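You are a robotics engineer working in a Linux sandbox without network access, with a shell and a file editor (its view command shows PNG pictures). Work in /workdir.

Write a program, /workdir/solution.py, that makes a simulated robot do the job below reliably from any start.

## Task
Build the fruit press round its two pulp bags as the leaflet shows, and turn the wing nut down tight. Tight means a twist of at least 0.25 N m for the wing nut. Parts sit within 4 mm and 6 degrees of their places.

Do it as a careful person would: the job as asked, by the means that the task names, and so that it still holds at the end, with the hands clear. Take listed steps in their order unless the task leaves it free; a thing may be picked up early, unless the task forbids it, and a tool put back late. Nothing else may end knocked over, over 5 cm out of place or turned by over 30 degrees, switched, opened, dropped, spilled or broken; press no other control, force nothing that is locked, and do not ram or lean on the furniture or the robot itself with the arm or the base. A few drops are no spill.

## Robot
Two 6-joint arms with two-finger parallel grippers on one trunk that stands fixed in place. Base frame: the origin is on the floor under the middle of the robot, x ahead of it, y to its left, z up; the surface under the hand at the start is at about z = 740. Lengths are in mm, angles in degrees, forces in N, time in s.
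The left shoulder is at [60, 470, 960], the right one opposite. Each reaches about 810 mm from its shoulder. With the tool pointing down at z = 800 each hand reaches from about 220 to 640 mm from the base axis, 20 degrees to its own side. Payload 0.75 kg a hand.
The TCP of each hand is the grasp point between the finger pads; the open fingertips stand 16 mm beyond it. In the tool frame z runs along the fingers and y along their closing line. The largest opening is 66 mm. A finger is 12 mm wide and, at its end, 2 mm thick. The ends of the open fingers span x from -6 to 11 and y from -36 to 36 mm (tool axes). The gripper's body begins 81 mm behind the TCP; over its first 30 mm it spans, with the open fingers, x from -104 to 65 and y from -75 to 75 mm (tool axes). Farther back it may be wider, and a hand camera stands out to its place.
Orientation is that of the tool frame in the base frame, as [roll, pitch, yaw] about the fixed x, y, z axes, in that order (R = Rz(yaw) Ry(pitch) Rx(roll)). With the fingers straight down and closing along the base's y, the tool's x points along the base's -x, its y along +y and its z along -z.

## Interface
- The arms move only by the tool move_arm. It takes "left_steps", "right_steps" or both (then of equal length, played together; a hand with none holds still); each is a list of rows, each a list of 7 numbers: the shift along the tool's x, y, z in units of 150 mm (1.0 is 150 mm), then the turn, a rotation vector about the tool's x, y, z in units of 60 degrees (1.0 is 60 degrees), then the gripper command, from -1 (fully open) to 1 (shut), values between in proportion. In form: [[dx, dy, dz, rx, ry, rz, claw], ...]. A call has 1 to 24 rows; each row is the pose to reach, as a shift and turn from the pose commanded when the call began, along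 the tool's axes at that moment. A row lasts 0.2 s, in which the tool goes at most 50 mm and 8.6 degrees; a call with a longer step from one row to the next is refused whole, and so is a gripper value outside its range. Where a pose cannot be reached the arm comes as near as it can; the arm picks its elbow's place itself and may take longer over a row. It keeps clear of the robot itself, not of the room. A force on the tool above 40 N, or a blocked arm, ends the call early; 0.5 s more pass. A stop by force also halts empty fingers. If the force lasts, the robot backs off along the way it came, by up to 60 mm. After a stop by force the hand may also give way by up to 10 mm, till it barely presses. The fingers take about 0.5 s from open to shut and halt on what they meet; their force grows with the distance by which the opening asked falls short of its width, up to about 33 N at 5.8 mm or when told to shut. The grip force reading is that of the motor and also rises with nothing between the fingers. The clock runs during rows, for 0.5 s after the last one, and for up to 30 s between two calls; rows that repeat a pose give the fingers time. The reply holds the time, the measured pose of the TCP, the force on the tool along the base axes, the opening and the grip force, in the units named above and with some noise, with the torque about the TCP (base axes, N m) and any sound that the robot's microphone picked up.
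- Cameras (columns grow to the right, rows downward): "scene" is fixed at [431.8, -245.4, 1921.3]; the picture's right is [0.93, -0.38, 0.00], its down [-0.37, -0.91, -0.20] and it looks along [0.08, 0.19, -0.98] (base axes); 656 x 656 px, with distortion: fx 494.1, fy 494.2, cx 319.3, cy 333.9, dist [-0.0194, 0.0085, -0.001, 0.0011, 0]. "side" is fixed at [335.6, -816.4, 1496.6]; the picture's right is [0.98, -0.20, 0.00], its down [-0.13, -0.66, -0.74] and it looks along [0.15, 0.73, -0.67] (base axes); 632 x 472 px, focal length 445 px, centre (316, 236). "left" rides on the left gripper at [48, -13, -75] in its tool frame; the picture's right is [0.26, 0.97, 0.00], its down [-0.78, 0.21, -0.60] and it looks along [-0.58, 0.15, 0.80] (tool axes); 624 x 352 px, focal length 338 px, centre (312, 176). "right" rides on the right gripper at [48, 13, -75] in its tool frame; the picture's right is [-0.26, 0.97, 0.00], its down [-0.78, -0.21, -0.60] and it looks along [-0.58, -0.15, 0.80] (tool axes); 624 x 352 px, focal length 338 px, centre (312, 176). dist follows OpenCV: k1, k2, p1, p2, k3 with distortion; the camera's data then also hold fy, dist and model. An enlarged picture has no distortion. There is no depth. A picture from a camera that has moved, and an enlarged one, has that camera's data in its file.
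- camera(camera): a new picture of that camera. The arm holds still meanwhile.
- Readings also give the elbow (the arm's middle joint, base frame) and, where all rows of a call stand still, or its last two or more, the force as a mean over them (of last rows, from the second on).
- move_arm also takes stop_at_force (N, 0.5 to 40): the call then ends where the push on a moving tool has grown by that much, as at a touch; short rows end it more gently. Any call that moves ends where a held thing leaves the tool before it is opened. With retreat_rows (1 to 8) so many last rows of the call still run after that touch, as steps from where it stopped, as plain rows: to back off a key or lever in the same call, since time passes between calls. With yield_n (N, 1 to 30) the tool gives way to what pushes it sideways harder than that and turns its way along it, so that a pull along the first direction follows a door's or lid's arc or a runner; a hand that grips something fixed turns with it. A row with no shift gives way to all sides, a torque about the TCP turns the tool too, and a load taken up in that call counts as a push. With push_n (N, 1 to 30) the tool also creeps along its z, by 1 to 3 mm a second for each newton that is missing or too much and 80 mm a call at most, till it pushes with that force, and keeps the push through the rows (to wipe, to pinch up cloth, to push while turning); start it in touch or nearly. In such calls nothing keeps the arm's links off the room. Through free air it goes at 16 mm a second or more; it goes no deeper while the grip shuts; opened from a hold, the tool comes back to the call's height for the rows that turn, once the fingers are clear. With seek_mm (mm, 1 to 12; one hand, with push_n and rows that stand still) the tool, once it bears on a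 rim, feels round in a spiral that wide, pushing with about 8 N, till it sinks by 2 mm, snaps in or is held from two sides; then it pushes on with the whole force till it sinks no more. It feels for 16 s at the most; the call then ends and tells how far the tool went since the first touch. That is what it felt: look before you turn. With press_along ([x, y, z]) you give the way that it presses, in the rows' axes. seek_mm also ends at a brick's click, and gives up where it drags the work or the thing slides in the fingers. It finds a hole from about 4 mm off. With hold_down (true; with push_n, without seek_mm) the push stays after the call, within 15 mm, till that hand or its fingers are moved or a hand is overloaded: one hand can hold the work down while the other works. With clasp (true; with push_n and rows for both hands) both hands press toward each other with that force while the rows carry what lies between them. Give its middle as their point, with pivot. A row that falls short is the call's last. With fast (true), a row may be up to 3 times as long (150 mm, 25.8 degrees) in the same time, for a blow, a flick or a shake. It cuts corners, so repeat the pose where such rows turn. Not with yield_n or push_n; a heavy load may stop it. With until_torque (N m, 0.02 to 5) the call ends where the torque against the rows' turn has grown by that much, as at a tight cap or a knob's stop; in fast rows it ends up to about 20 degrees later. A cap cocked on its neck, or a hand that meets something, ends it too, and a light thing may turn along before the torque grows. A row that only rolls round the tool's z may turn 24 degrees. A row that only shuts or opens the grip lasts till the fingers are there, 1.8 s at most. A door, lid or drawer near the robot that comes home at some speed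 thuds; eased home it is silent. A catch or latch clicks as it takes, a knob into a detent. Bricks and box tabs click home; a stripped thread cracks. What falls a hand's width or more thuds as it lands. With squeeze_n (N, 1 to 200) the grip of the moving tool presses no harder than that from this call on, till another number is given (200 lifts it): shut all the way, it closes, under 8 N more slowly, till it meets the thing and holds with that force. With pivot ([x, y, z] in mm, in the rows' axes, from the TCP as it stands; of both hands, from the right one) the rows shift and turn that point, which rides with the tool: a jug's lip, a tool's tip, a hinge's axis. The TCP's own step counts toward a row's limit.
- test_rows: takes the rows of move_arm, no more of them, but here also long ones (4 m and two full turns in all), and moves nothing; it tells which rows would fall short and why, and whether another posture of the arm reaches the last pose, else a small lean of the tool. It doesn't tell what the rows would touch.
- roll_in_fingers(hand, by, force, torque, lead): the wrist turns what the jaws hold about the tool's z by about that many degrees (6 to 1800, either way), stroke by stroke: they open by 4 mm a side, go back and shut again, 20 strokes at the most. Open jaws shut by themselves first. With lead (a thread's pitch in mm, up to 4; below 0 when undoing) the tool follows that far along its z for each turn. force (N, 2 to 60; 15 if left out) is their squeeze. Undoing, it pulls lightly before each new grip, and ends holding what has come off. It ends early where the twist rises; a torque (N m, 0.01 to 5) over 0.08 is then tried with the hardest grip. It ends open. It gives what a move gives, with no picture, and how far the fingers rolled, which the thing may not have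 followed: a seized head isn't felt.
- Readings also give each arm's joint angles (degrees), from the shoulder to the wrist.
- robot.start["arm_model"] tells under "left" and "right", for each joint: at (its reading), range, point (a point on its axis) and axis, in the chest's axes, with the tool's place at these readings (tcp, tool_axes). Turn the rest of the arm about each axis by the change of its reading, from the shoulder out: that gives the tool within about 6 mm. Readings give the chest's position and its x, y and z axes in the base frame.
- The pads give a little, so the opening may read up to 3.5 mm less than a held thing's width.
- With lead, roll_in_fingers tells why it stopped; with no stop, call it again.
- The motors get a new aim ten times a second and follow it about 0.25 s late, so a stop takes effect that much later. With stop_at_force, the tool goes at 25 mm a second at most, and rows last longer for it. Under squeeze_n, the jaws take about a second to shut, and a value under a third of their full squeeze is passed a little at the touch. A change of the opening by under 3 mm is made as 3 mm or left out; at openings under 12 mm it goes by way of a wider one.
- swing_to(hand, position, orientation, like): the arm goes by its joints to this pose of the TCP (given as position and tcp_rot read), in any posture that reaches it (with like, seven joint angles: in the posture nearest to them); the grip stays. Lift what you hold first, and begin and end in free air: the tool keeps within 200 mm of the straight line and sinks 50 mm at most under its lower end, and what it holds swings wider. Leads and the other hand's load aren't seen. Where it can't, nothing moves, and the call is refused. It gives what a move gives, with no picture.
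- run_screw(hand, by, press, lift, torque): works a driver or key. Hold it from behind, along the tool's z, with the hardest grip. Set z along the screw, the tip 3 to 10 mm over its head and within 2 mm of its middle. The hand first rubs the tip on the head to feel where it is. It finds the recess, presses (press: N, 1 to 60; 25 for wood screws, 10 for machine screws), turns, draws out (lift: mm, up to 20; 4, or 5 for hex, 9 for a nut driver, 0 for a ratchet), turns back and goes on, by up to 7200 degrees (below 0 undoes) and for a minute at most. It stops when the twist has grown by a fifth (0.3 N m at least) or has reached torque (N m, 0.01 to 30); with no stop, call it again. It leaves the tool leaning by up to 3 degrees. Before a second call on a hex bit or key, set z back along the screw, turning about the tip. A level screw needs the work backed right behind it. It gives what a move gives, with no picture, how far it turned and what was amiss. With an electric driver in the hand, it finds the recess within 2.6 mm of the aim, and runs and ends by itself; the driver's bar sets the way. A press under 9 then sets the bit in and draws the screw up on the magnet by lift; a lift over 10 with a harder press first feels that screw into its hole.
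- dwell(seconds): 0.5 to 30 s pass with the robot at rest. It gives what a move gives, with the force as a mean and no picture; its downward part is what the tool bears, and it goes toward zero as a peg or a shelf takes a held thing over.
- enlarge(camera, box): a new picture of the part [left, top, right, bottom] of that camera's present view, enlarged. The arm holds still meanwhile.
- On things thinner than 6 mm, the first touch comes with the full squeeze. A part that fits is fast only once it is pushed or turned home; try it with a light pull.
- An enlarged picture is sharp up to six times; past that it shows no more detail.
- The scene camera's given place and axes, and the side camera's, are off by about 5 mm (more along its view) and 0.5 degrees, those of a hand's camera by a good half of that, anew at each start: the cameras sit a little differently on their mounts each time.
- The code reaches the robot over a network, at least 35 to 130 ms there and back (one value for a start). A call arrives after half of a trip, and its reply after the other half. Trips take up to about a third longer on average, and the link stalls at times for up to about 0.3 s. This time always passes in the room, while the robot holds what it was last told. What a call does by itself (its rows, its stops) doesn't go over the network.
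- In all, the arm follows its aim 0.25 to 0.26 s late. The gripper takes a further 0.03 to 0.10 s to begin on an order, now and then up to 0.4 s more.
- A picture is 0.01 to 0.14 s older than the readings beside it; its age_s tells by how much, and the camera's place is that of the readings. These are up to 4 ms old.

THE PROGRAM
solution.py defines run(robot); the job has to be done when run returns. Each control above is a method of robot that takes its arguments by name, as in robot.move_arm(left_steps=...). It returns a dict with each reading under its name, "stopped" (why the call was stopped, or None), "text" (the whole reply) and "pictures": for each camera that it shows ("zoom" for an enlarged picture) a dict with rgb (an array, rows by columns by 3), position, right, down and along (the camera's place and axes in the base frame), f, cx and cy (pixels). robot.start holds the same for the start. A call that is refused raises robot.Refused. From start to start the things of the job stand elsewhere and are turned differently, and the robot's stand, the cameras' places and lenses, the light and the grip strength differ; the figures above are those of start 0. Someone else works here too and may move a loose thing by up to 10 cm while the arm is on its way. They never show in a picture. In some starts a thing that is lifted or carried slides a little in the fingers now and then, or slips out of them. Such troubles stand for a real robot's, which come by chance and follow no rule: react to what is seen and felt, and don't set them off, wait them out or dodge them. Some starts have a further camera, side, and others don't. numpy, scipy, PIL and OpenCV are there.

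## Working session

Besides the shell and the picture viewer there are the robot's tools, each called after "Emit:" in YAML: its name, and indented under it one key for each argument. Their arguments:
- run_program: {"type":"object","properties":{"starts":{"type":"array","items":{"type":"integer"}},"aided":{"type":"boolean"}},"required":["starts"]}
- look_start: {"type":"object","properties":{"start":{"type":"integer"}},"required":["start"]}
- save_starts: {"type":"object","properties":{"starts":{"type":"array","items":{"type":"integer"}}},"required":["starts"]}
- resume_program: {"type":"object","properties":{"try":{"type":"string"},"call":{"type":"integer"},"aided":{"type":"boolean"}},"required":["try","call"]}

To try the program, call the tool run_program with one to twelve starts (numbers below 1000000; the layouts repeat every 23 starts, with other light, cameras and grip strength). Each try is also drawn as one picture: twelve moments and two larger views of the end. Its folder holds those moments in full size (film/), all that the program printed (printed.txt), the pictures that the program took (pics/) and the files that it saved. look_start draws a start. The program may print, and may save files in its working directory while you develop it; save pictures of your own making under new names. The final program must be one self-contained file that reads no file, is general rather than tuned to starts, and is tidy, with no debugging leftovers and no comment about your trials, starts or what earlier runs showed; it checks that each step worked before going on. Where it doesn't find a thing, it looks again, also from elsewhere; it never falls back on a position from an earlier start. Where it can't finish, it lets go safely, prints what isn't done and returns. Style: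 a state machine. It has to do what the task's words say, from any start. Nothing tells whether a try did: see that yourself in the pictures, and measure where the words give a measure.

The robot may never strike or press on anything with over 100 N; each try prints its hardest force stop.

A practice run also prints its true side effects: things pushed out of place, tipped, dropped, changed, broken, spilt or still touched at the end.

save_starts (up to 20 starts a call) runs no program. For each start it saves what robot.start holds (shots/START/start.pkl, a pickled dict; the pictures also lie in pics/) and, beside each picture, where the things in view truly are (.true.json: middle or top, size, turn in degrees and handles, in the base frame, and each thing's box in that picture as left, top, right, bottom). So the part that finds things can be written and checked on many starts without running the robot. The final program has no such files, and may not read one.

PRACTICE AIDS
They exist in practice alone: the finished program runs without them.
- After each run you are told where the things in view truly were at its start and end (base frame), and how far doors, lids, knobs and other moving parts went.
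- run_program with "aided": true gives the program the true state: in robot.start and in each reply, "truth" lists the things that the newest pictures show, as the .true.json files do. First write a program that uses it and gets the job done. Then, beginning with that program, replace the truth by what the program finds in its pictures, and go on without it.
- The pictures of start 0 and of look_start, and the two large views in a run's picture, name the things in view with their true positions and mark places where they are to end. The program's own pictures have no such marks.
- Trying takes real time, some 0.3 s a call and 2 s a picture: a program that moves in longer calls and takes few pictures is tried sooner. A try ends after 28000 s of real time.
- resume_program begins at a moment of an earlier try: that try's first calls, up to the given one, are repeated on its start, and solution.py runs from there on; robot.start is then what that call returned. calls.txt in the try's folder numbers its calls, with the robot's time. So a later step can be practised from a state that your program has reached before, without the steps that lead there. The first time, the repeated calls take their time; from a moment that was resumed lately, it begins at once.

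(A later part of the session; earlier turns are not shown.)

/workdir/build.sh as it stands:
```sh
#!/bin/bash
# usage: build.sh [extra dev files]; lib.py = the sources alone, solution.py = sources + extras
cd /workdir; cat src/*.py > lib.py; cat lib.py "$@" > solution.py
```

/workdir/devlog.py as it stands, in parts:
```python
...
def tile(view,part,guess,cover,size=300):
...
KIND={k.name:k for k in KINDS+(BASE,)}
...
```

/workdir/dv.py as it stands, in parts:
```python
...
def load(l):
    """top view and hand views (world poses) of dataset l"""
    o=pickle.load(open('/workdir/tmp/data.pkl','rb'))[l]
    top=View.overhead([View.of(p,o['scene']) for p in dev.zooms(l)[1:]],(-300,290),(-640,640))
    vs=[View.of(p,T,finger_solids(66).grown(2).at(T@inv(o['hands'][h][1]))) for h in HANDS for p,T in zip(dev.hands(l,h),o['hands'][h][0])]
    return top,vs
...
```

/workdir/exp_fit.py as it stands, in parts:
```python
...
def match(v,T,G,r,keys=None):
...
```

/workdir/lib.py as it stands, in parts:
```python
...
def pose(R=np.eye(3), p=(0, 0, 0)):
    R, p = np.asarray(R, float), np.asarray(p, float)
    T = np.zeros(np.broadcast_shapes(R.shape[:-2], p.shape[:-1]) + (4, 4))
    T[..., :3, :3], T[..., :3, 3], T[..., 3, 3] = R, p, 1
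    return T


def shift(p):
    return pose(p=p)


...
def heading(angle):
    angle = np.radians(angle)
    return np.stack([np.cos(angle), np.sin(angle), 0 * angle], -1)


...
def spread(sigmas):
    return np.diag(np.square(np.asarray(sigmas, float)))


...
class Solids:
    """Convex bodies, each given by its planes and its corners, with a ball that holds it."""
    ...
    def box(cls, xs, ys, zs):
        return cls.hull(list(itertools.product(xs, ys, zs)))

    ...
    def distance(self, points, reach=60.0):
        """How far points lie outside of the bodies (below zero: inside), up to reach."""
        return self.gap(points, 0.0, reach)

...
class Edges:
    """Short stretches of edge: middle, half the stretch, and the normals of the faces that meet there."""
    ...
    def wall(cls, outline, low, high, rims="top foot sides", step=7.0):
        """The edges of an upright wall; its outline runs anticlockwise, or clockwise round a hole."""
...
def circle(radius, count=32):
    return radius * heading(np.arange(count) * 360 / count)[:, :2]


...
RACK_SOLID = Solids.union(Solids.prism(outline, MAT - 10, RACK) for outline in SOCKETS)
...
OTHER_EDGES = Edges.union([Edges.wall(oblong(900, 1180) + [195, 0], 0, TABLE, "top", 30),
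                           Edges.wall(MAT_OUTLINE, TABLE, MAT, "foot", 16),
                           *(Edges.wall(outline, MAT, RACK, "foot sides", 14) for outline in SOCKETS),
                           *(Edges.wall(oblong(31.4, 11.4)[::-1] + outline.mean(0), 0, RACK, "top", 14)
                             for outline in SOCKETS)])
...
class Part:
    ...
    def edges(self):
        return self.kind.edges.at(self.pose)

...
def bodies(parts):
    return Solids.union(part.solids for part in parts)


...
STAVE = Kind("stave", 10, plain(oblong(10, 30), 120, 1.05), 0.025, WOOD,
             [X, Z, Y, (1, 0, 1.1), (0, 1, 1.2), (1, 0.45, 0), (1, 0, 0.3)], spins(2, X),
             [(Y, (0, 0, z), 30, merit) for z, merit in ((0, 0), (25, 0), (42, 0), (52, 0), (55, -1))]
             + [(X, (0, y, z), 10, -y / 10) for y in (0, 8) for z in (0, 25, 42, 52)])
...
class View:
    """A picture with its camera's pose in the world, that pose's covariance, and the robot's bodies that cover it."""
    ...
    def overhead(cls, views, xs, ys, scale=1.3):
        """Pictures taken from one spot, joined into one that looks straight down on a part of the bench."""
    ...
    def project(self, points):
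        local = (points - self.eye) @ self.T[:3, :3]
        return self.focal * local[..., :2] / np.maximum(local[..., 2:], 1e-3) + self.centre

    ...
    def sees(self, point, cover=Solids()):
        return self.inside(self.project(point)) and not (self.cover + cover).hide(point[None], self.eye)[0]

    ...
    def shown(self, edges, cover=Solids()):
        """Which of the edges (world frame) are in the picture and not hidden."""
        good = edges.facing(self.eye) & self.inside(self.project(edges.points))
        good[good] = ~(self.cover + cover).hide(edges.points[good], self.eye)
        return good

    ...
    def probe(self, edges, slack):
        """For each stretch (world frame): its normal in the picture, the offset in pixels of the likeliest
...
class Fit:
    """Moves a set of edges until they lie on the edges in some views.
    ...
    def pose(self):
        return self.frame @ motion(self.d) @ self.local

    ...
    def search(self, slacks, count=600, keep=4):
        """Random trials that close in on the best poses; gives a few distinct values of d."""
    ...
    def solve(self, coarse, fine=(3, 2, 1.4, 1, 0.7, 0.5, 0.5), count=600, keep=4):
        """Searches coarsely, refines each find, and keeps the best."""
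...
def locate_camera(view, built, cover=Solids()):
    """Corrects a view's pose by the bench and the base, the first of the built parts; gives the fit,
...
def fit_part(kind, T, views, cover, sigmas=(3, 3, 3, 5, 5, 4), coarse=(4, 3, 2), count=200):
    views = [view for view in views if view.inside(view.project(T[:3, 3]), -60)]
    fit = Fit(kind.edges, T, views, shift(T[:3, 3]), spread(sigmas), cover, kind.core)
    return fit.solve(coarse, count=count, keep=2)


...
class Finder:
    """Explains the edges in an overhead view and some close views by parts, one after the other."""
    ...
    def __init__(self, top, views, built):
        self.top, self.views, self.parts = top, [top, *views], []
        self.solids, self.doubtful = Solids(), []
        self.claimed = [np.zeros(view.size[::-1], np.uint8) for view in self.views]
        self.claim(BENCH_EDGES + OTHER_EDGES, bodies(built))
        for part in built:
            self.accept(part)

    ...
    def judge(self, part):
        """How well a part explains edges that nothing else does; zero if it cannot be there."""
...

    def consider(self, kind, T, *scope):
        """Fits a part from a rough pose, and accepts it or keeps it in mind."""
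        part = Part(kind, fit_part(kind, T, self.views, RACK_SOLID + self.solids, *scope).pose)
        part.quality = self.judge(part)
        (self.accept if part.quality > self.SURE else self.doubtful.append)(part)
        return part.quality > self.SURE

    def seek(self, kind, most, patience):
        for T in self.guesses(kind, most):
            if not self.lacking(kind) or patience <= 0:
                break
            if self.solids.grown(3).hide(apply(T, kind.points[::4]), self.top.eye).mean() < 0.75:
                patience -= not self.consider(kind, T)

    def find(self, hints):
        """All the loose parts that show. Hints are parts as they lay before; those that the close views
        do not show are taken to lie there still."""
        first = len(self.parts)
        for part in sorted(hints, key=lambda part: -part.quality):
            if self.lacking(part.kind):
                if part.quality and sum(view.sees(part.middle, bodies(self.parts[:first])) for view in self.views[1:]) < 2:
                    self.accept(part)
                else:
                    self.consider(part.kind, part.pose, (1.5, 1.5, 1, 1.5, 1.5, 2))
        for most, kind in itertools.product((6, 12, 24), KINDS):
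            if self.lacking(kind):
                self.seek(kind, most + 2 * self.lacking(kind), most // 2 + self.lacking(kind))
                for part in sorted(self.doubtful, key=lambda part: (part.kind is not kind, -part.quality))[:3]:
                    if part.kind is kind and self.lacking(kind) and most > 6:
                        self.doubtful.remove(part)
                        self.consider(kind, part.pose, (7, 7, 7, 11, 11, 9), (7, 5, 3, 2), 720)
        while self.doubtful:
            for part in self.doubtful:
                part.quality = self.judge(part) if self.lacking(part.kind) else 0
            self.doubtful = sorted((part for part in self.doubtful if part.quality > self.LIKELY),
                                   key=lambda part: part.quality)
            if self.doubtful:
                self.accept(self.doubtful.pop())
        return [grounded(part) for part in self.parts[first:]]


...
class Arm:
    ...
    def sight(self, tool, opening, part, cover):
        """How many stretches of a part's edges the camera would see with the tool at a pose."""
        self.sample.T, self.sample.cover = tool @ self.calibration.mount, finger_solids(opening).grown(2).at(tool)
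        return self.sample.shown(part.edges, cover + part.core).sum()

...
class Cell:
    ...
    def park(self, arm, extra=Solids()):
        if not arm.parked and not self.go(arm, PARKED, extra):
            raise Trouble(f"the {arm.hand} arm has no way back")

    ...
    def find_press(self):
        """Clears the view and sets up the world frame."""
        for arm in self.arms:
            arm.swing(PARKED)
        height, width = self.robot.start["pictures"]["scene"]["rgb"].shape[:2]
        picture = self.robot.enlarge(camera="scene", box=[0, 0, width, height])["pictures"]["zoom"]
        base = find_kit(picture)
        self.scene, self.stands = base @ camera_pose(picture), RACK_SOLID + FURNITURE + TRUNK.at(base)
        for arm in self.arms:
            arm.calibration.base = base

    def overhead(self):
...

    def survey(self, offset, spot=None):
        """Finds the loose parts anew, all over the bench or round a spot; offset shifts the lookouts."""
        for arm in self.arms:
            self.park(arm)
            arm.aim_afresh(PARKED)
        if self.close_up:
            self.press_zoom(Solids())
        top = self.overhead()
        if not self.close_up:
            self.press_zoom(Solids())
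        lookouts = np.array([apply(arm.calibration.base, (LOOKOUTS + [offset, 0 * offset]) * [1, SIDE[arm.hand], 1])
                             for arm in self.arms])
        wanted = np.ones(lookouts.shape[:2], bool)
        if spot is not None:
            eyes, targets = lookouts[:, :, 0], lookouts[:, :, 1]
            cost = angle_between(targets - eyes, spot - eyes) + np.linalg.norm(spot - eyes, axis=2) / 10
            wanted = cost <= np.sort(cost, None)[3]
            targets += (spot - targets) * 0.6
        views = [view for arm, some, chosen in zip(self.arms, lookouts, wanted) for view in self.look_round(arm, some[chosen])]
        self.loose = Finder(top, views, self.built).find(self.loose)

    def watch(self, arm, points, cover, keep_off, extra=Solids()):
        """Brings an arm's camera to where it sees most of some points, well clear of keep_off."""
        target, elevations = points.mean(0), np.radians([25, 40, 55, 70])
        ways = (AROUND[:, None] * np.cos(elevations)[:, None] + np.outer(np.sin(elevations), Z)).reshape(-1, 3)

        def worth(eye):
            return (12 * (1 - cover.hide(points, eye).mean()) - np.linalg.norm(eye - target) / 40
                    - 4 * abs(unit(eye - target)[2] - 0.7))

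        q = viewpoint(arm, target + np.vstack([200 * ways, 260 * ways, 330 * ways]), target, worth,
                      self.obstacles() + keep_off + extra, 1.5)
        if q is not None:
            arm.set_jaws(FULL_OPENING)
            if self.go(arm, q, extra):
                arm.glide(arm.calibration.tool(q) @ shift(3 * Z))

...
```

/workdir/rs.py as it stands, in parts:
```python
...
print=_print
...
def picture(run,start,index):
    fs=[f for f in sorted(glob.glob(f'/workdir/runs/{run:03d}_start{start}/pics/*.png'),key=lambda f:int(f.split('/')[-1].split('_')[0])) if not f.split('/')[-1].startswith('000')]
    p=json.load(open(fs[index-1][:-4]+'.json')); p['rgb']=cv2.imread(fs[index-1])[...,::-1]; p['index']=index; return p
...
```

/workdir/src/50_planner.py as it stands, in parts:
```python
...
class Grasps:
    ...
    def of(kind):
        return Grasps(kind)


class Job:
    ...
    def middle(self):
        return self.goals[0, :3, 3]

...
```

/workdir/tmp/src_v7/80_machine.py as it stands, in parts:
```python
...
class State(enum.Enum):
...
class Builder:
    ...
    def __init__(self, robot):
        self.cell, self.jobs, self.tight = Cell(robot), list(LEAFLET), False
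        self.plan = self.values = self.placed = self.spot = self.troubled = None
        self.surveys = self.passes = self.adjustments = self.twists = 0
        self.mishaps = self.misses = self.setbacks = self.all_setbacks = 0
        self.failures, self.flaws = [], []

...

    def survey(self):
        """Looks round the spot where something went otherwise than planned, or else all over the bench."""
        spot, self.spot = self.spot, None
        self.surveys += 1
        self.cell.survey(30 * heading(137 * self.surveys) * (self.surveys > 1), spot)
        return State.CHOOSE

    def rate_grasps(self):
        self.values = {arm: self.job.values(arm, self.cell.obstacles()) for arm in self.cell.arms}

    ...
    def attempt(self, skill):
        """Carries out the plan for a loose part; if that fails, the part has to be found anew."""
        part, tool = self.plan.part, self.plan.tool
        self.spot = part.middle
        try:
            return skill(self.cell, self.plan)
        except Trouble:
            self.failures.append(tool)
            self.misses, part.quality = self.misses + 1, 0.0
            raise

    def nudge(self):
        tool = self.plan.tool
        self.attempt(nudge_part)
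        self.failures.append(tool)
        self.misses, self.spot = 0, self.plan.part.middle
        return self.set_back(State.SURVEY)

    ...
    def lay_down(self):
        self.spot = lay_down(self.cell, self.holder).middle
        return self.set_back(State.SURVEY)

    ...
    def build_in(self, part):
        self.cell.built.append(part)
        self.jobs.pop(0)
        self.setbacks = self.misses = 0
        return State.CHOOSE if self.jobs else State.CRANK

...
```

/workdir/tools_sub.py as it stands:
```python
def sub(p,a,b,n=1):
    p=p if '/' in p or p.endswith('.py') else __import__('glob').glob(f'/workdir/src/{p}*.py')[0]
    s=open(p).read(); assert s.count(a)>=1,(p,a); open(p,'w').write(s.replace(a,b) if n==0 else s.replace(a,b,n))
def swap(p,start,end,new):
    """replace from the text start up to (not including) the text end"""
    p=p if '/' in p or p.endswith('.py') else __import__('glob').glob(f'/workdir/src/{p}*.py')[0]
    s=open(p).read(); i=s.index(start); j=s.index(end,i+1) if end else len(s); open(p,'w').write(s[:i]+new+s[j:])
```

```bash
cd /workdir; cat > tmp/s1.py <<'E'
"""rebuild recorded surveys; overhead support of listed parts (true) and of the same shifted (false)"""
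import sys; sys.path.insert(0,'/workdir')
from rs import *
def rebuild(run,start,pics):
    f=f'/workdir/runs/{run:03d}_start{start}'; S=pickle.load(open(f'{f}/survey{pics}.pkl','rb'))
    views=[]
    for v in S['views']:
        w=View.of(picture(run,start,v['index']),v['T'],Solids(*v['cover'])); w.doubt=v['doubt']; views.append(w)
    last=min(v['index'] for v in S['views'])-1; first=pics==min(int(os.path.basename(p)[6:-4]) for p in glob.glob(f+'/survey*.pkl'))
    last-=first
    tiles=[View.of(picture(run,start,i),S['scene'],Solids()) for i in range(last-7,last+1)]
    top=View.overhead(tiles,(-300,290),(-640,640))
    built=[Part(KIND[n],T) for n,T in S['built']]; loose=[Part(KIND[n],T,q) for n,T,q in S['loose']]
    top.doubt=spread([2,2,2,.1,.1,.1]); locate_camera(top,built)
    return top,views,built,loose
def surveys(run,start): return sorted(int(os.path.basename(p)[6:-4]) for p in glob.glob(f'/workdir/runs/{run:03d}_start{start}/survey*.pkl'))
if __name__=='__main__':
    T,F=[],[]; rng=np.random.default_rng(0)
    for start in (98,99,100,101,103,104,105,108,110,111,112,114):
        top,views,built,loose=rebuild(25,start,surveys(25,start)[0])
        for p in loose:
            f=Finder(top,[],built); cover=RACK_SOLID+bodies(built+[o for o in loose if o is not p])
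            def sup(p):
                e=p.edges; e=e[top.shown(e,cover+p.core)]
                return (top.probe(e,1.5)[2].sum()/max(len(e),1),len(e)) if len(e) else (0,0)
            T.append((sup(p),p.kind.name,start,p.middle.round(),p.pose[2,2].round(1)))
            F.append((sup(Part(p.kind,shift(25*heading(rng.uniform(0,360)))@p.pose)),p.kind.name))
    print('true',np.percentile([t[0][0] for t in T],[0,1,5,10,50]).round(2).tolist(),'false',np.percentile([t[0][0] for t in F],[10,50,75,90,99]).round(2).tolist())
    for t in sorted(T,key=lambda t:t[0][0])[:14]: print(round(t[0][0],2),t[0][1],*t[1:])
E
timeout 500 ./py tmp/s1.py
```

```text
true [0.58, 0.7, 0.77, 0.78, 0.88] false [0.08, 0.15, 0.23, 0.31, 0.52]
0.58 59 bag 111 [ 169. -341.  766.] 0.0
0.62 76 bag 101 [ 152. -135.  762.] 0.0
0.7 38 stave 110 [ 77. 101. 763.] -0.1
0.71 63 bag 108 [ 167. -272.  758.] 0.1
0.72 66 stave 104 [ 32. 428. 812.] 1.0
0.73 61 bag 99 [ 174. -350.  761.] -0.1
0.74 61 stave 110 [ 52. 438. 800.] 1.0
0.74 66 stave 114 [ 43. 271. 812.] 1.0
0.74 51 block 98 [-245. -115.  751.] 1.0
0.76 73 board 103 [ -10. -326.  763.] 1.0
0.76 64 stave 101 [ 78. 513. 746.] -0.0
0.77 60 board 101 [ -10. -325.  763.] 1.0
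0.77 72 board 103 [  -4. -444.  760.] 0.9
0.77 66 stave 105 [113. 178. 812.] 1.0
```

```bash
cd /workdir; cat > tmp/ed.py <<'E'
from tools_sub import *
swap('35','    def consider(','    def seek(','''    def witnesses(self, part):
        """How many of the close views have a part in sight."""
        return sum(view.sees(part.middle, self.built) for view in self.views[1:])

    def unmoved(self, part, cover):
        """Whether the overhead view agrees with a part as it lay before."""
        shown = part.edges[self.top.shown(part.edges, RACK_SOLID + self.built + cover + part.core)]
        return len(shown) < 10 or self.top.probe(shown, 1.5)[2].mean() > 0.5

    def consider(self, kind, T, *scope):
        """Fits a part from a rough pose, and accepts it or keeps it in mind."""
        part = Part(kind, fit_part(kind, T, self.views, RACK_SOLID + self.solids, *scope).pose)
        part.quality = self.judge(part)
        sure = part.quality > self.SURE and self.witnesses(part) > 0
        (self.accept if sure else self.doubtful.append)(part)
        return sure

''')
sub('35','''        self.solids, self.doubtful = Solids(), []
''','''        self.built, self.solids, self.doubtful = bodies(built), Solids(), []
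''')
sub('35','BENCH_EDGES + OTHER_EDGES, bodies(built))','BENCH_EDGES + OTHER_EDGES, self.built)')
sub('35','''those that the close views
        do not show are taken to lie there still."""''','''for those that the close views
        do not show, the overhead view has to do."""''')
sub('35','''                if part.quality and sum(view.sees(part.middle, bodies(self.parts[:first])) for view in self.views[1:]) < 2:
''','''                if part.quality and self.witnesses(part) < 2 and self.unmoved(part, bodies(set(hints) - {part})):
''')
swap('60','    def survey(self, offset','        for arm in self.arms:\n            self.park(arm)\n            arm.aim_afresh','''    def survey(self, offset, sought=None):
        """Finds the loose parts anew, all over the bench or round where a sought part was; offset shifts the lookouts."""
''')
sub('60','''        if spot is not None:
            eyes, targets = lookouts[:, :, 0], lookouts[:, :, 1]
''','''        if sought:
            self.loose += [sought] * (sought not in self.loose)
            eyes, targets, spot = lookouts[:, :, 0], lookouts[:, :, 1], sought.middle
''')
sub('60','''    def watch(self, arm''','''    def lacks(self, kind):
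        return sum(part.kind is kind for part in self.loose + self.built) < kind.count

    def watch(self, arm''')
swap('80','    def survey(self):','    def rate_grasps','''    def survey(self):
        """Looks round the part with which something went otherwise than planned; if it is not there, all over the bench."""
        sought, self.sought = self.sought, None
        self.surveys += 1
        self.cell.survey(30 * heading(137 * self.surveys) * (self.surveys > 1), sought)
        return State.SURVEY if sought and self.cell.lacks(sought.kind) else State.CHOOSE

''')
sub('80','self.spot = part.middle','self.sought = part')
sub('80','self.misses, self.spot = 0, self.plan.part.middle','self.misses = 0')
sub('80','self.spot = lay_down(self.cell, self.holder).middle','self.sought = lay_down(self.cell, self.holder)')
sub('80','self.spot','self.sought',0)
E
PYTHONPATH=. python tmp/ed.py; grep -n "sought\|spot" src/80_machine.py
```

```text
17:        self.plan = self.values = self.placed = self.sought = self.troubled = None
49:        sought, self.sought = self.sought, None
51:        self.cell.survey(30 * heading(137 * self.surveys) * (self.surveys > 1), sought)
52:        return State.SURVEY if sought and self.cell.lacks(sought.kind) else State.CHOOSE
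81:        self.sought = part
112:        self.placed = self.sought = None
137:        self.sought = lay_down(self.cell, self.holder)
207:            self.sought = None
```

```bash
cd /workdir; ./build.sh; time timeout 560 ./py tmp/t1.py 1 4 7 9 10 16 19; cat tmp/p1.py | head -30; cat tmp/n1.py
```

```text
1 bag[ -30 -477 762] ax[ 0.7 -0.7 0.1] up-1.0
  top r tip[ -20 -464 804] dir[ 0.3 -0.3 -0.9] x-0.4 q[ 12 33 97 -33 42 79] stroke[ -0 -55  0] to [ -30 -532 762] ax[ 0.7 -0.7 0.1] sc 3.5
  TIP r tip[ -47 -516 791] dir[ 0.4 -0.4 -0.8] x0.0 q[ 10 30 110 -55 33  9] stroke[-61 58 -0] to [ -71 -492 779] ax[ 0 -0 1] sc 1.1 -> take 5 3s
4 bag[ 174 -315 763] ax[-1 -0.2 -0.1] up1.0
  side r tip[ 113 -325 760] dir[ 0.4 0.1 -0.9] x-0.4 q[12 47 76 5 31 8] stroke[54 -9 -0] to [ 229 -324 763] ax[-1 -0.2 -0.1] sc 2.9
  TIP r tip[ 206 -327 792] dir[ 0.5 0.2 -0.8] x0.0 q[  6  55  58 -156 -43  64] stroke[-83 -13 -0] to [ 171 -333 781] ax[-0 -0 -1] sc 3.0 -> take 2 8s
7 bag[ 174 -351 762] ax[-1 -0.3 -0.1] up1.0
  top r tip[ 174 -351 801] dir[ 0.7 -0.3 -0.7] x0.7 q[ 16 51 76 -65 30 -83] stroke[55 0 0] to [ 229 -351 762] ax[-1 -0.3 -0.1] sc 2.1
  TIP r tip[ 206 -357 791] dir[ 0.5 0.1 -0.8] x0.0 q[ 4 58 53 14 39 76] stroke[-81 -23 -0] to [ 173 -367 780] ax[-0 -0 -1] sc 3.6 -> take 2 7s
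9 bag[ 152 -135 762] ax[ 0.5 0.8 -0 ] up-0.9
  top r tip[ 144 -129 807] dir[ 0.6 0.5 -0.7] x-0.7 q[ 26 53 68 39 16 -50] stroke[ 69 -50  0] to [ 221 -185 762] ax[ 0.5 0.8 -0 ] sc -0.1
  TIP r tip[ 209 -203 793] dir[ 0.6 0.2 -0.8] x0.0 q[20 63 45 -1 33 88] stroke[-45 -71  0] to [ 189 -235 783] ax[0 0 1] sc -1.7 -> take 8 3s
10 bag[ 31 -494 761] ax[ 0.1 1 -0.1] up-1.0
  top r tip[ 51 -494 799] dir[ 0.2 -0.3 -0.9] x-0.4 q[ 3 37 90 -30 45 81] stroke[-32 -44  0] to [ -1 -538 761] ax[ 0.1 1 -0.1] sc 3.5
  TIP r tip[  1 -515 790] dir[-0 -0.5 -0.8] x0.0 q[ 6 41 88 -36 63 29] stroke[ 6 84 -0] to [  3 -481 778] ax[ 0 0 -1] sc 4.7 -> take 13 3s
16 bag[ 165 -271 761] ax[0.7 0.7 0.1] up-1.0
  top r tip[ 151 -259 800] dir[ 0.5 0.5 -0.7] x-0.7 q[ 7 51 75 71 32 -91] stroke[ 69 -50  0] to [ 234 -321 761] ax[0.7 0.7 0.1] sc 0.7
  TIP r tip[ 218 -338 790] dir[ 0.6 0.3 -0.8] x0.0 q[  4  59  54  31  35 -131] stroke[-59 -60 -0] to [ 194 -362 778] ax[0 0 1] sc 1.8 -> take 6 4s
19 bag[ 168 -341 769] ax[-0.8 -0.6 0.1] up1.0
  side r tip[ 118 -378 773] dir[ 0.7 0.5 -0.5] x-0.9 q[ -6  47  95 118  38 -138] stroke[69 50 0] to [ 237 -291 769] ax[-0.8 -0.6 0.1] sc 2.4
  TIP r tip[ 220 -304 801] dir[ 0.5 0.4 -0.8] x0.0 q[  4  60  50  37  40 -138] stroke[-68 -49  0] to [ 188 -327 792] ax[-0 -0 -1] sc 3.2 -> take 4 7s
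from dv import *
import sys
K={k.name:k for k in KINDS}
class R: pass
def setup(l):
    o=pickle.load(open('/workdir/tmp/data.pkl','rb'))[l]; r=R(); r.start=dev.start(l)
    arms=[Arm(r,h) for h in HANDS]
    for a in arms: c=o['hands'][a.hand][2]; a.calibration.base=c.base; a.calibration.values=c.values; a.q=PARKED.copy()
    loose=[Part(K[n],T,q) for n,T,q in pickle.load(open(f'/workdir/tmp/parts{l}.pkl','rb')) if q>.51]
    for p in loose: p.pose=shift(max(0,-GROUND.distance(p.points,5).min()-1)*Z)@p.pose
    return arms,loose,RACK_SOLID+FURNITURE+TRUNK.at(c.base)
def one(l):
    arms,loose,stands=setup(l); built=[Part(BASE,np.eye(4))]; out=f'{l}:'; t=time.process_time(); fails=[]
    for job in LEAFLET:
        parts=[p for p in loose if p.kind is job.kind]
        sur=lambda but:stands+bodies(p for p in loose+built if p is not but)
        V={a:job.values(a,sur(None)) for a in arms}; tk=None
        for tag,st in (('',SQUARE),('~',ASKEW)):
            if parts and not tk: tk=plan_picking(arms,parts,job,V,sur,st,[]); tg=tag
        if tk:
            loose.remove(tk.part); w='' if not tk.taker else 'v' if tk.taker is tk.arm else '>'
            if tg or tk.score<6 or w=='v': out+=f' {job.kind.name[:2]}{tg}{w}{tk.score:.0f}'
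        elif parts:
            p=parts[0]; fails.append((l,len(built),[(x.kind.name,x.pose) for x in loose],loose.index(p))); loose.remove(p); a=min(arms,key=lambda a:np.linalg.norm(p.middle-a.shoulder)); d=p.middle-a.shoulder
            out+=f' FAIL-{job.kind.name}{p.middle.round().astype(int).tolist()} r{np.hypot(*d[:2]):.0f} up{p.pose[2,:3].round(1).tolist()} az{(azimuth(p.pose[:,2 if abs(p.pose[2,2])<.7 else 1])-azimuth(d)+90)%180-90:.0f}'.replace(', ',',')
        built.append(Part(job.kind,job.goals[0]))
    pickle.dump(fails,open(f'/workdir/tmp/fails{l}.pkl','wb'))
    return out+f' {time.process_time()-t:.0f}s'
if __name__=='__main__':
    for k in KINDS: t=time.process_time(); print(k.name,Grasps.of(k).poses.shape[:2],round(time.process_time()-t,2),end='; ')
from rs import *
import re
for d in sorted(glob.glob('/workdir/runs/02[1-5]_*')):
    try: L=open(d+'/log.txt').read().split('\n'); S=pickle.load(open(d+'/states.pkl','rb'))
    except: continue
    keys=list(S); out=[]
    for l in L:
        m=re.match(r'\d+s c(\d+) u\d+ NUDGE \w+ nudge (\w+) (\w+)\[(.*?)\] .*stroke\[(.*?)\] to\[(.*?)\]',l)
        if not m: continue
        c=int(m.group(1)); A=lambda s:np.array(s.split(),float); at,st,to=A(m.group(4)),A(m.group(5)),A(m.group(6)); kind=m.group(3)
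        if (c,'NUDGE') not in S: continue
        i=keys.index((c,'NUDGE'))
        if i+1<len(keys) and keys[i+1][1]=='RECOVER': out.append(f'{m.group(2)}:{kind[:3]}:trouble'); continue
        nx=[k for k in keys[i+1:] if k[1]=='CHOOSE']
        if not nx: continue
        T0=min((T for n,T,q in S[keys[i]]['loose'] if n==kind),key=lambda T:np.linalg.norm(T[:3,3]-at))
        c1=[T for n,T,q in S[nx[0]]['loose'] if n==kind]
        if not c1: continue
        T1=min(c1,key=lambda T:np.linalg.norm(T[:3,3]-(at+to)/2))
        form=('R' if T0[2,0]<-.7 else 'F' if T0[2,0]>.7 else 'S') if kind=='bag' else ''
        rotn=(azimuth(T1[:,2])-azimuth(T0[:,2])+90)%180-90
        if m.group(2)=='TIP': out.append(f'TIP{form}:{"up" if abs(T1[2,2])>.9 else "no"}')
        else: out.append(f'{m.group(2)}:{kind[:3]}{form}:{np.linalg.norm(to-at):.0f}>{np.linalg.norm((T1[:3,3]-at)[:2]):.0f}/{rotn:.0f}')
    if out: print(d[14:],int(d.split('start')[1])%23,' '.join(out[:12]))
real	0m28.891s
user	0m47.676s
sys	0m1.113s
```

```bash
cd /workdir; timeout 300 ./py tmp/n1.py | cut -c1-330
```

```text
022_start1 1 TIPR:no TIPR:no
022_start10 10 TIP:bag:trouble TIPR:no
022_start19 19 TIPF:no TIPF:no TIPF:no
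022_start30 7 TIPF:no TIPF:no TIPF:no
022_start32 9 TIPR:no TIPR:no TIPR:no
022_start39 16 TIPR:no
022_start4 4 TIPF:no TIPF:no
022_start9 9 TIPR:no TIPR:no TIPR:no
024_start32 9 top:bagR:120>1/1 top:bagR:120>1/4 side:bagR:30>32/0 top:bag:trouble top:bag:trouble top:bagR:30>1/1 top:bagR:55>12/4
024_start40 17 top:sta:85>4/3 top:sta:120>3/-0 top:sta:85>4/4
024_start47 1 top:sta:120>152/-17 top:sta:85>50/46 top:sta:30>28/1 top:sta:30>2/-1 top:sta:31>20/-1 top:sta:120>121/5 top:bagR:55>58/4 TIPR:up
024_start51 5 top:sta:120>30/3
024_start55 9 top:sta:85>78/2 top:bagR:120>1/2 top:bag:trouble side:bagR:30>31/1 top:bagR:85>4/-5 top:bagR:85>4/-4 top:bagR:120>3/1 top:bagR:29>3/0 top:bagR:120>1/-1 top:bagR:120>0/-0 top:bagR:120>2/-1 top:bagR:120>3/-0
024_start56 10 top:bagR:54>50/-1 TIPR:up
024_start60 14 top:sta:30>29/1 top:bagR:120>118/4 TIPR:up
024_start61 15 top:sta:120>110/-1 top:sta:120>8/6 top:sta:120>445/89 top:sta:120>19/1 top:sta:120>13/1 top:sta:120>119/1
025_start100 8 top:sta:120>107/2
025_start101 9 top:bagR:120>3/3 top:bagR:120>3/4 top:bagR:30>0/2 top:bagR:120>2/1 top:bagR:30>1/4 top:bagR:85>88/14 top:bagR:30>0/0 top:bagR:30>0/0 top:bagR:30>0/-1 top:bagR:31>0/1 top:bagR:30>0/-0 top:bagR:30>1/-0
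025_start105 13 top:sta:30>613/-25 top:sta:30>29/2 top:sta:13>9/-0 top:sta:13>8/1 top:sta:13>16/-1 top:sta:13>11/-0 top:sta:13>17/-1 top:sta:13>13/2 top:sta:13>9/-1 top:sta:120>112/-1
025_start108 16 top:bagR:85>85/3 TIPR:up
025_start110 18 top:sta:85>46/37 top:sta:13>31/22
025_start111 19 side:sta:28>39/-67 side:sta:trouble
025_start114 22 top:sta:trouble top:sta:trouble top:sta:85>83/1 top:sta:30>33/1
025_start99 7 top:bagF:55>20/-6 side:bagF:55>60/-2 TIPF:up
```

```bash
cd /workdir; sed -n '/^def gone/,/^def /p' src/10_geometry.py; sed -n '/^class Solids/,/^class Edges/p' src/10_geometry.py | sed -n '/def distance/,/def hide/p'; cat > tmp/k1.py <<'E'
import glob,re,numpy as np
R=[]
for f in sorted(glob.glob('/workdir/runs/02[3-5]_start*/log.txt')):
    L=[l for l in open(f) if re.match(r'\d+s c\d+ u\d+ [A-Z_]{3,} ',l)]
    for i,l in enumerate(L):
        m=re.search(r'PICK \w+ take (\w+)\[(.*?)\].* then (\w+) score (\S+) skew (\d+)',l)
        if m:
            nx=L[i+1] if i+1<len(L) else ''
            ok='PRINT' not in nx
            R.append((float(m.group(4)),int(m.group(5)),m.group(1),m.group(3),ok,f.split('/')[-2],m.group(2),nx.strip()[-60:] if not ok else ''))
for lo,hi in((-99,-8),(-8,-4),(-4,0),(0,3),(3,6),(6,10),(10,99)):
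    for sk in (0,1):
        r=[x for x in R if lo<=x[0]<hi and (x[1]>0)==sk]
        if r: print(lo,hi,'skew' if sk else 'square',sum(x[4] for x in r),'/',len(r))
for x in sorted(R):
    if not x[4]: print(*x)
E
python tmp/k1.py | cut -c1-170
```

```text
def gone(A, B):
    """How far one pose is from another, in mm and degrees together."""
    return np.linalg.norm(twist(inv(A) @ B))


def spread(sigmas):
    def distance(self, points, reach=60.0):
        """How far points lie outside of the bodies (below zero: inside), up to reach."""
        return self.gap(points, 0.0, reach)

    def gap(self, points, radii, most):
        """How far balls about the points are from the bodies, up to most."""
        result = np.broadcast_to(radii + most, points.shape[:-1]).astype(np.float32).ravel()
        columns = np.ones((4, len(result)), np.float32)
        columns[:3] = points.reshape(-1, 3).T
        apart = np.maximum(columns[:3].min(1, initial=1e6) - self.balls[:, :3],
                           self.balls[:, :3] - columns[:3].max(1, initial=-1e6))
        near = np.linalg.norm(np.maximum(apart, 0), axis=1) < self.balls[:, 3] + np.max(radii) + most
        for planes, sides in zip(self.planes[near].astype(np.float32), self.sides[near]):
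            np.minimum(result, (planes[:sides] @ columns).max(0), out=result)
        return result.reshape(points.shape[:-1]) - radii

    def hide(self, points, eye):
-99 -8 square 0 / 1
-4 0 square 0 / 1
-4 0 skew 1 / 5
0 3 square 3 / 3
0 3 skew 4 / 7
3 6 square 12 / 15
3 6 skew 4 / 6
6 10 square 74 / 76
6 10 skew 6 / 7
10 99 square 282 / 301
10 99 skew 3 / 3
-10.5 0 stave right False 024_start40 124. 227. 756. u179 PRINT PICK: the left hand did not get hold of the stave
-2.6 0 stave right False 024_start40 123. 227. 758. 799s c620 u133 PRINT PICK: the stave is not where it was
-2.4 35 stave None False 024_start73 -234.  132.  746. PICK: the right hand meets something on its way to the stave
-2.0 29 stave right False 024_start61 132. 188. 748. 701 u112 PRINT PICK: the stave lies otherwise than it seemed
-1.5 35 stave None False 025_start105 128. 528. 746.  PICK: the left hand meets something on its way to the stave
-0.6 24 stave right False 025_start110 102. 139. 757. 711s c584 u162 PRINT PICK: the stave is not where it was
0.7 35 stave right False 025_start114 125. 366. 752.  u88 PRINT PICK: the left hand did not get hold of the stave
0.9 29 stave None False 024_start73 -231.  131.  748. PICK: the right hand meets something on its way to the stave
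2.2 26 stave right False 024_start73 -233.  132.  749.  PICK: the left hand meets something on its way to the stave
3.3 13 stave None False 025_start105 128. 526. 749. c1116 u662 PRINT PICK: a pose is out of the left arm's reach
5.1 26 stave None False 025_start110 179. 149. 757. 849s c666 u212 PRINT PICK: the stave is not where it was
5.6 0 hoop right False 024_start44 -124.  150.  805. 1070s c860 u99 PRINT PICK: the hoop is not where it was
5.6 0 stave right False 024_start55  84. 507. 744. 976s c809 u91 PRINT PICK: the stave is not where it was
5.8 0 stave None False 025_start111   -9. -237.  812. 1206s c879 u212 PRINT PICK: the stave is not where it was
7.1 0 stave None False 025_start105 103. 375. 761. 716s c581 u110 PRINT PICK: the stave is not where it was
8.5 12 stave right False 024_start47 134. 426. 761. 1084s c777 u154 PRINT PICK: the stave is not where it was
9.7 0 board None False 025_start98  -10. -326.  763. 1148s c933 u140 PRINT PICK: the board is not where it was
10.2 0 stave right False 025_start111 -143.  370.  757. 1039s c743 u194 PRINT PICK: the stave is not where it was
10.6 0 sleeve None False 024_start55 -165. -155.  792. 94s c64 u22 PRINT PICK: the sleeve is not where it was
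11.4 0 board left False 025_start104  -10. -195.  764. 902s c726 u108 PRINT PICK: the board is not where it was
12.2 0 stave right False 024_start51 -38. 440. 755. 554s c425 u67 PRINT PICK: the stave is not where it was
12.5 0 stave None False 025_start105 -155. -151.  812. 774s c614 u131 PRINT PICK: the stave is not where it was
12.5 0 stave None False 025_start114 129. 359. 756.  PICK: the left hand meets something on its way to the stave
12.7 0 stave None False 025_start101  78. 513. 746. 588s c481 u69 PRINT PICK: the stave is not where it was
12.9 0 bag None False 025_start108   87. -213.  795. c724 u124 PRINT PICK: the right arm finds no way to its work
13.0 0 stave None False 025_start105 -176. -162.  812. 895s c688 u195 PRINT PICK: the stave is not where it was
13.3 0 stave None False 024_start47 -74. 399. 757. 451s c336 u62 PRINT PICK: the stave is not where it was
13.5 0 sleeve None False 025_start114 -165. -155.  792. c64 u25 PRINT PICK: the sleeve lies otherwise than it seemed
13.6 0 sleeve None False 024_start51 -165. -155.  792. c63 u33 PRINT PICK: the sleeve lies otherwise than it seemed
14.8 0 stave None False 024_start47 -171. -164.  812. 840s c621 u107 PRINT PICK: the stave is not where it was
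16.6 0 stave None False 024_start61 -152. -154.  812. 963s c770 u125 PRINT PICK: the stave is not where it was
16.6 0 stave None False 025_start111  11. 209. 813. 518s c380 u83 PRINT PICK: the stave is not where it was
16.9 0 stave None False 025_start103  34. 377. 764.  PICK: the left hand meets something on its way to the stave
16.9 0 stave None False 025_start114 -235.  480.  800. 760s c608 u95 PRINT PICK: the stave is not where it was
17.0 0 stave None False 025_start111 -158.  342.  812. 568s c413 u93 PRINT PICK: the stave is not where it was
17.2 0 nut None False 024_start56 -160. -288.  767. 1449s c1145 u125 PRINT PICK: the nut is not where it was
```

```bash
cd /workdir; cat > tmp/s2.py <<'E'
import sys; sys.path.insert(0,'/workdir/tmp')
from s1 import *
ims=[]
for run,start in ((25,105),(24,47),(24,61),(25,111),(25,114)):
    for pics in surveys(run,start):
        S=pickle.load(open(f'/workdir/runs/{run:03d}_start{start}/survey{pics}.pkl','rb'))
        ph=[(T,q) for n,T,q in S['loose'] if n=='stave' and T[2,3]>795 and RACK_SOLID.distance(T[:3,3][None]*[1,1,0]+[0,0,770])[0]>8]
        if ph and len(ims)<8:
            top,views,built,loose=rebuild(run,start,pics)
            for T,q in ph[:1]:
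                p=Part(STAVE,T,q); D.cell=type('C',(),dict(built=built)); print(run,start,pics,p.middle.round(),round(q,2),len(views),sum(v.sees(p.middle) for v in views),'staves',sum(x.kind is STAVE for x in loose+built))
                ims.append(np.vstack([tile(top,p,p,Solids(),220),tile(top,Part(STAVE,T),p,Solids.box((-999,999),(-999,999),(1200,1300)),220)]))
            if len(ims)%2==0: break
cv2.imwrite('/workdir/tmp/a.png',np.hstack(ims))
E
timeout 500 ./py tmp/s2.py
```

```text
25 105 24 [113. 178. 812.] 0.71 14 2 staves 10
25 105 230 [-155. -151.  812.] 0.53 4 0 staves 10
24 47 24 [-151.  327.  813.] 0.67 14 2 staves 10
24 47 228 [-171. -164.  812.] 0.63 4 0 staves 10
24 61 24 [102. 233. 812.] 0.72 14 3 staves 10
24 61 285 [-152. -154.  812.] 0.62 4 0 staves 10
25 111 24 [-44. 365. 812.] 0.61 14 3 staves 10
25 111 59 [-36. 212. 812.] 0.74 4 1 staves 10
```

View /workdir/tmp/a.png

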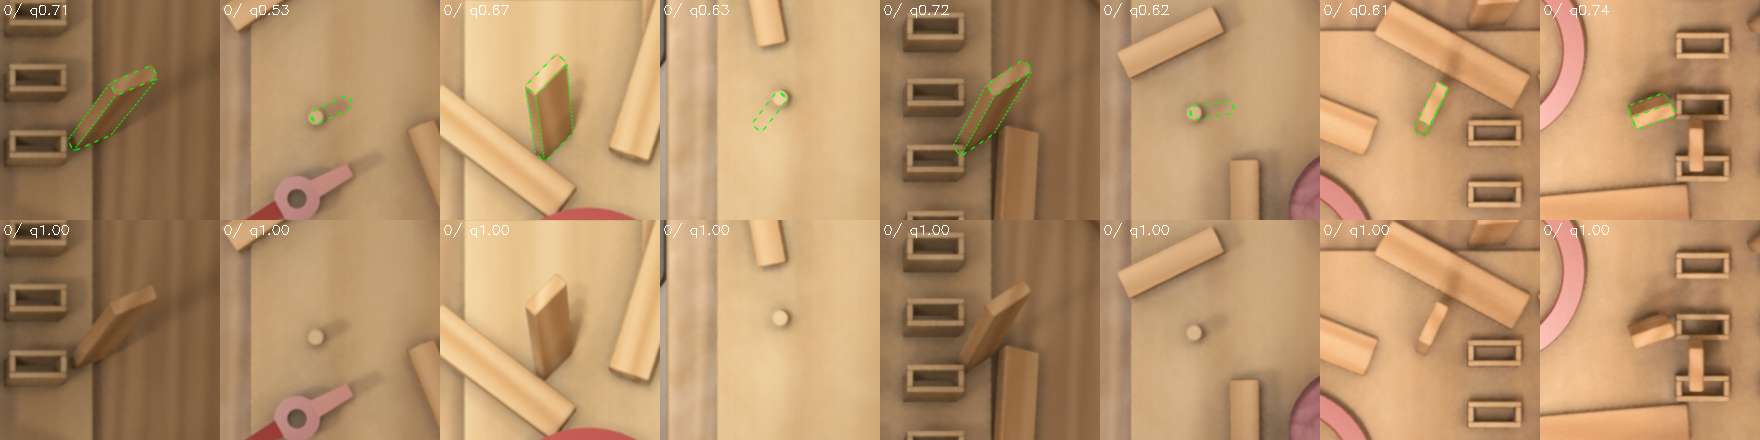

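```bash
cd /workdir; cat > tmp/s3.py <<'E'
import sys; sys.path.insert(0,'/workdir/tmp')
from s1 import *
ims=[]; P=np.array([-165,-155,765.])
for run,start in ((25,105),(25,110),(25,101),(25,98),(25,114)):
    for pics in surveys(run,start)[1:]:
        S=pickle.load(open(f'/workdir/runs/{run:03d}_start{start}/survey{pics}.pkl','rb'))
        if len(S['views'])>8:
            top,views,built,loose=rebuild(run,start,pics); vs=[top]+[v for v in views if v.sees(P)]
            best=[]
            for r in (5,6,7,7.6):
              for h in (8,12,16,20,25,30,40):
                e=Edges.wall(circle(r,16),0,h,'top sides',4); f=Fit(e,shift((-165,-155,752)),vs,shift(P),spread([2,2,.01,.01,.01,.01])).solve((3,2)); best.append((round(f.quality,2),r,h,f.pose[:3,3].round(1)))
            print(start,pics,len(vs),sorted(best,key=lambda b:-b[0])[:2])
            if len(ims)<6:
              for v in vs[1:3]:
                c=v.project(P).astype(int); im=cv2.getRectSubPix(v.image[...,::-1].astype(np.uint8),(70,70),tuple(map(float,c))); ims.append(cv2.resize(im,(280,280),interpolation=cv2.INTER_CUBIC))
            break
cv2.imwrite('/workdir/tmp/a.png',np.hstack(ims))
E
timeout 500 ./py tmp/s3.py
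```

```text
110 290 4 [(np.float64(0.73), 5, 30, array([-165.3, -155.8,  752. ])), (np.float64(0.73), 6, 30, array([-165.6, -155.3,  752. ]))]
98 348 2 [(np.float64(0.65), 5, 30, array([-165.3, -155.9,  752. ])), (np.float64(0.63), 5, 25, array([-166.1, -154.7,  752. ]))]
114 268 5 [(np.float64(0.74), 6, 30, array([-165.4, -155.1,  752. ])), (np.float64(0.66), 5, 30, array([-165.5, -154.9,  752. ]))]
```

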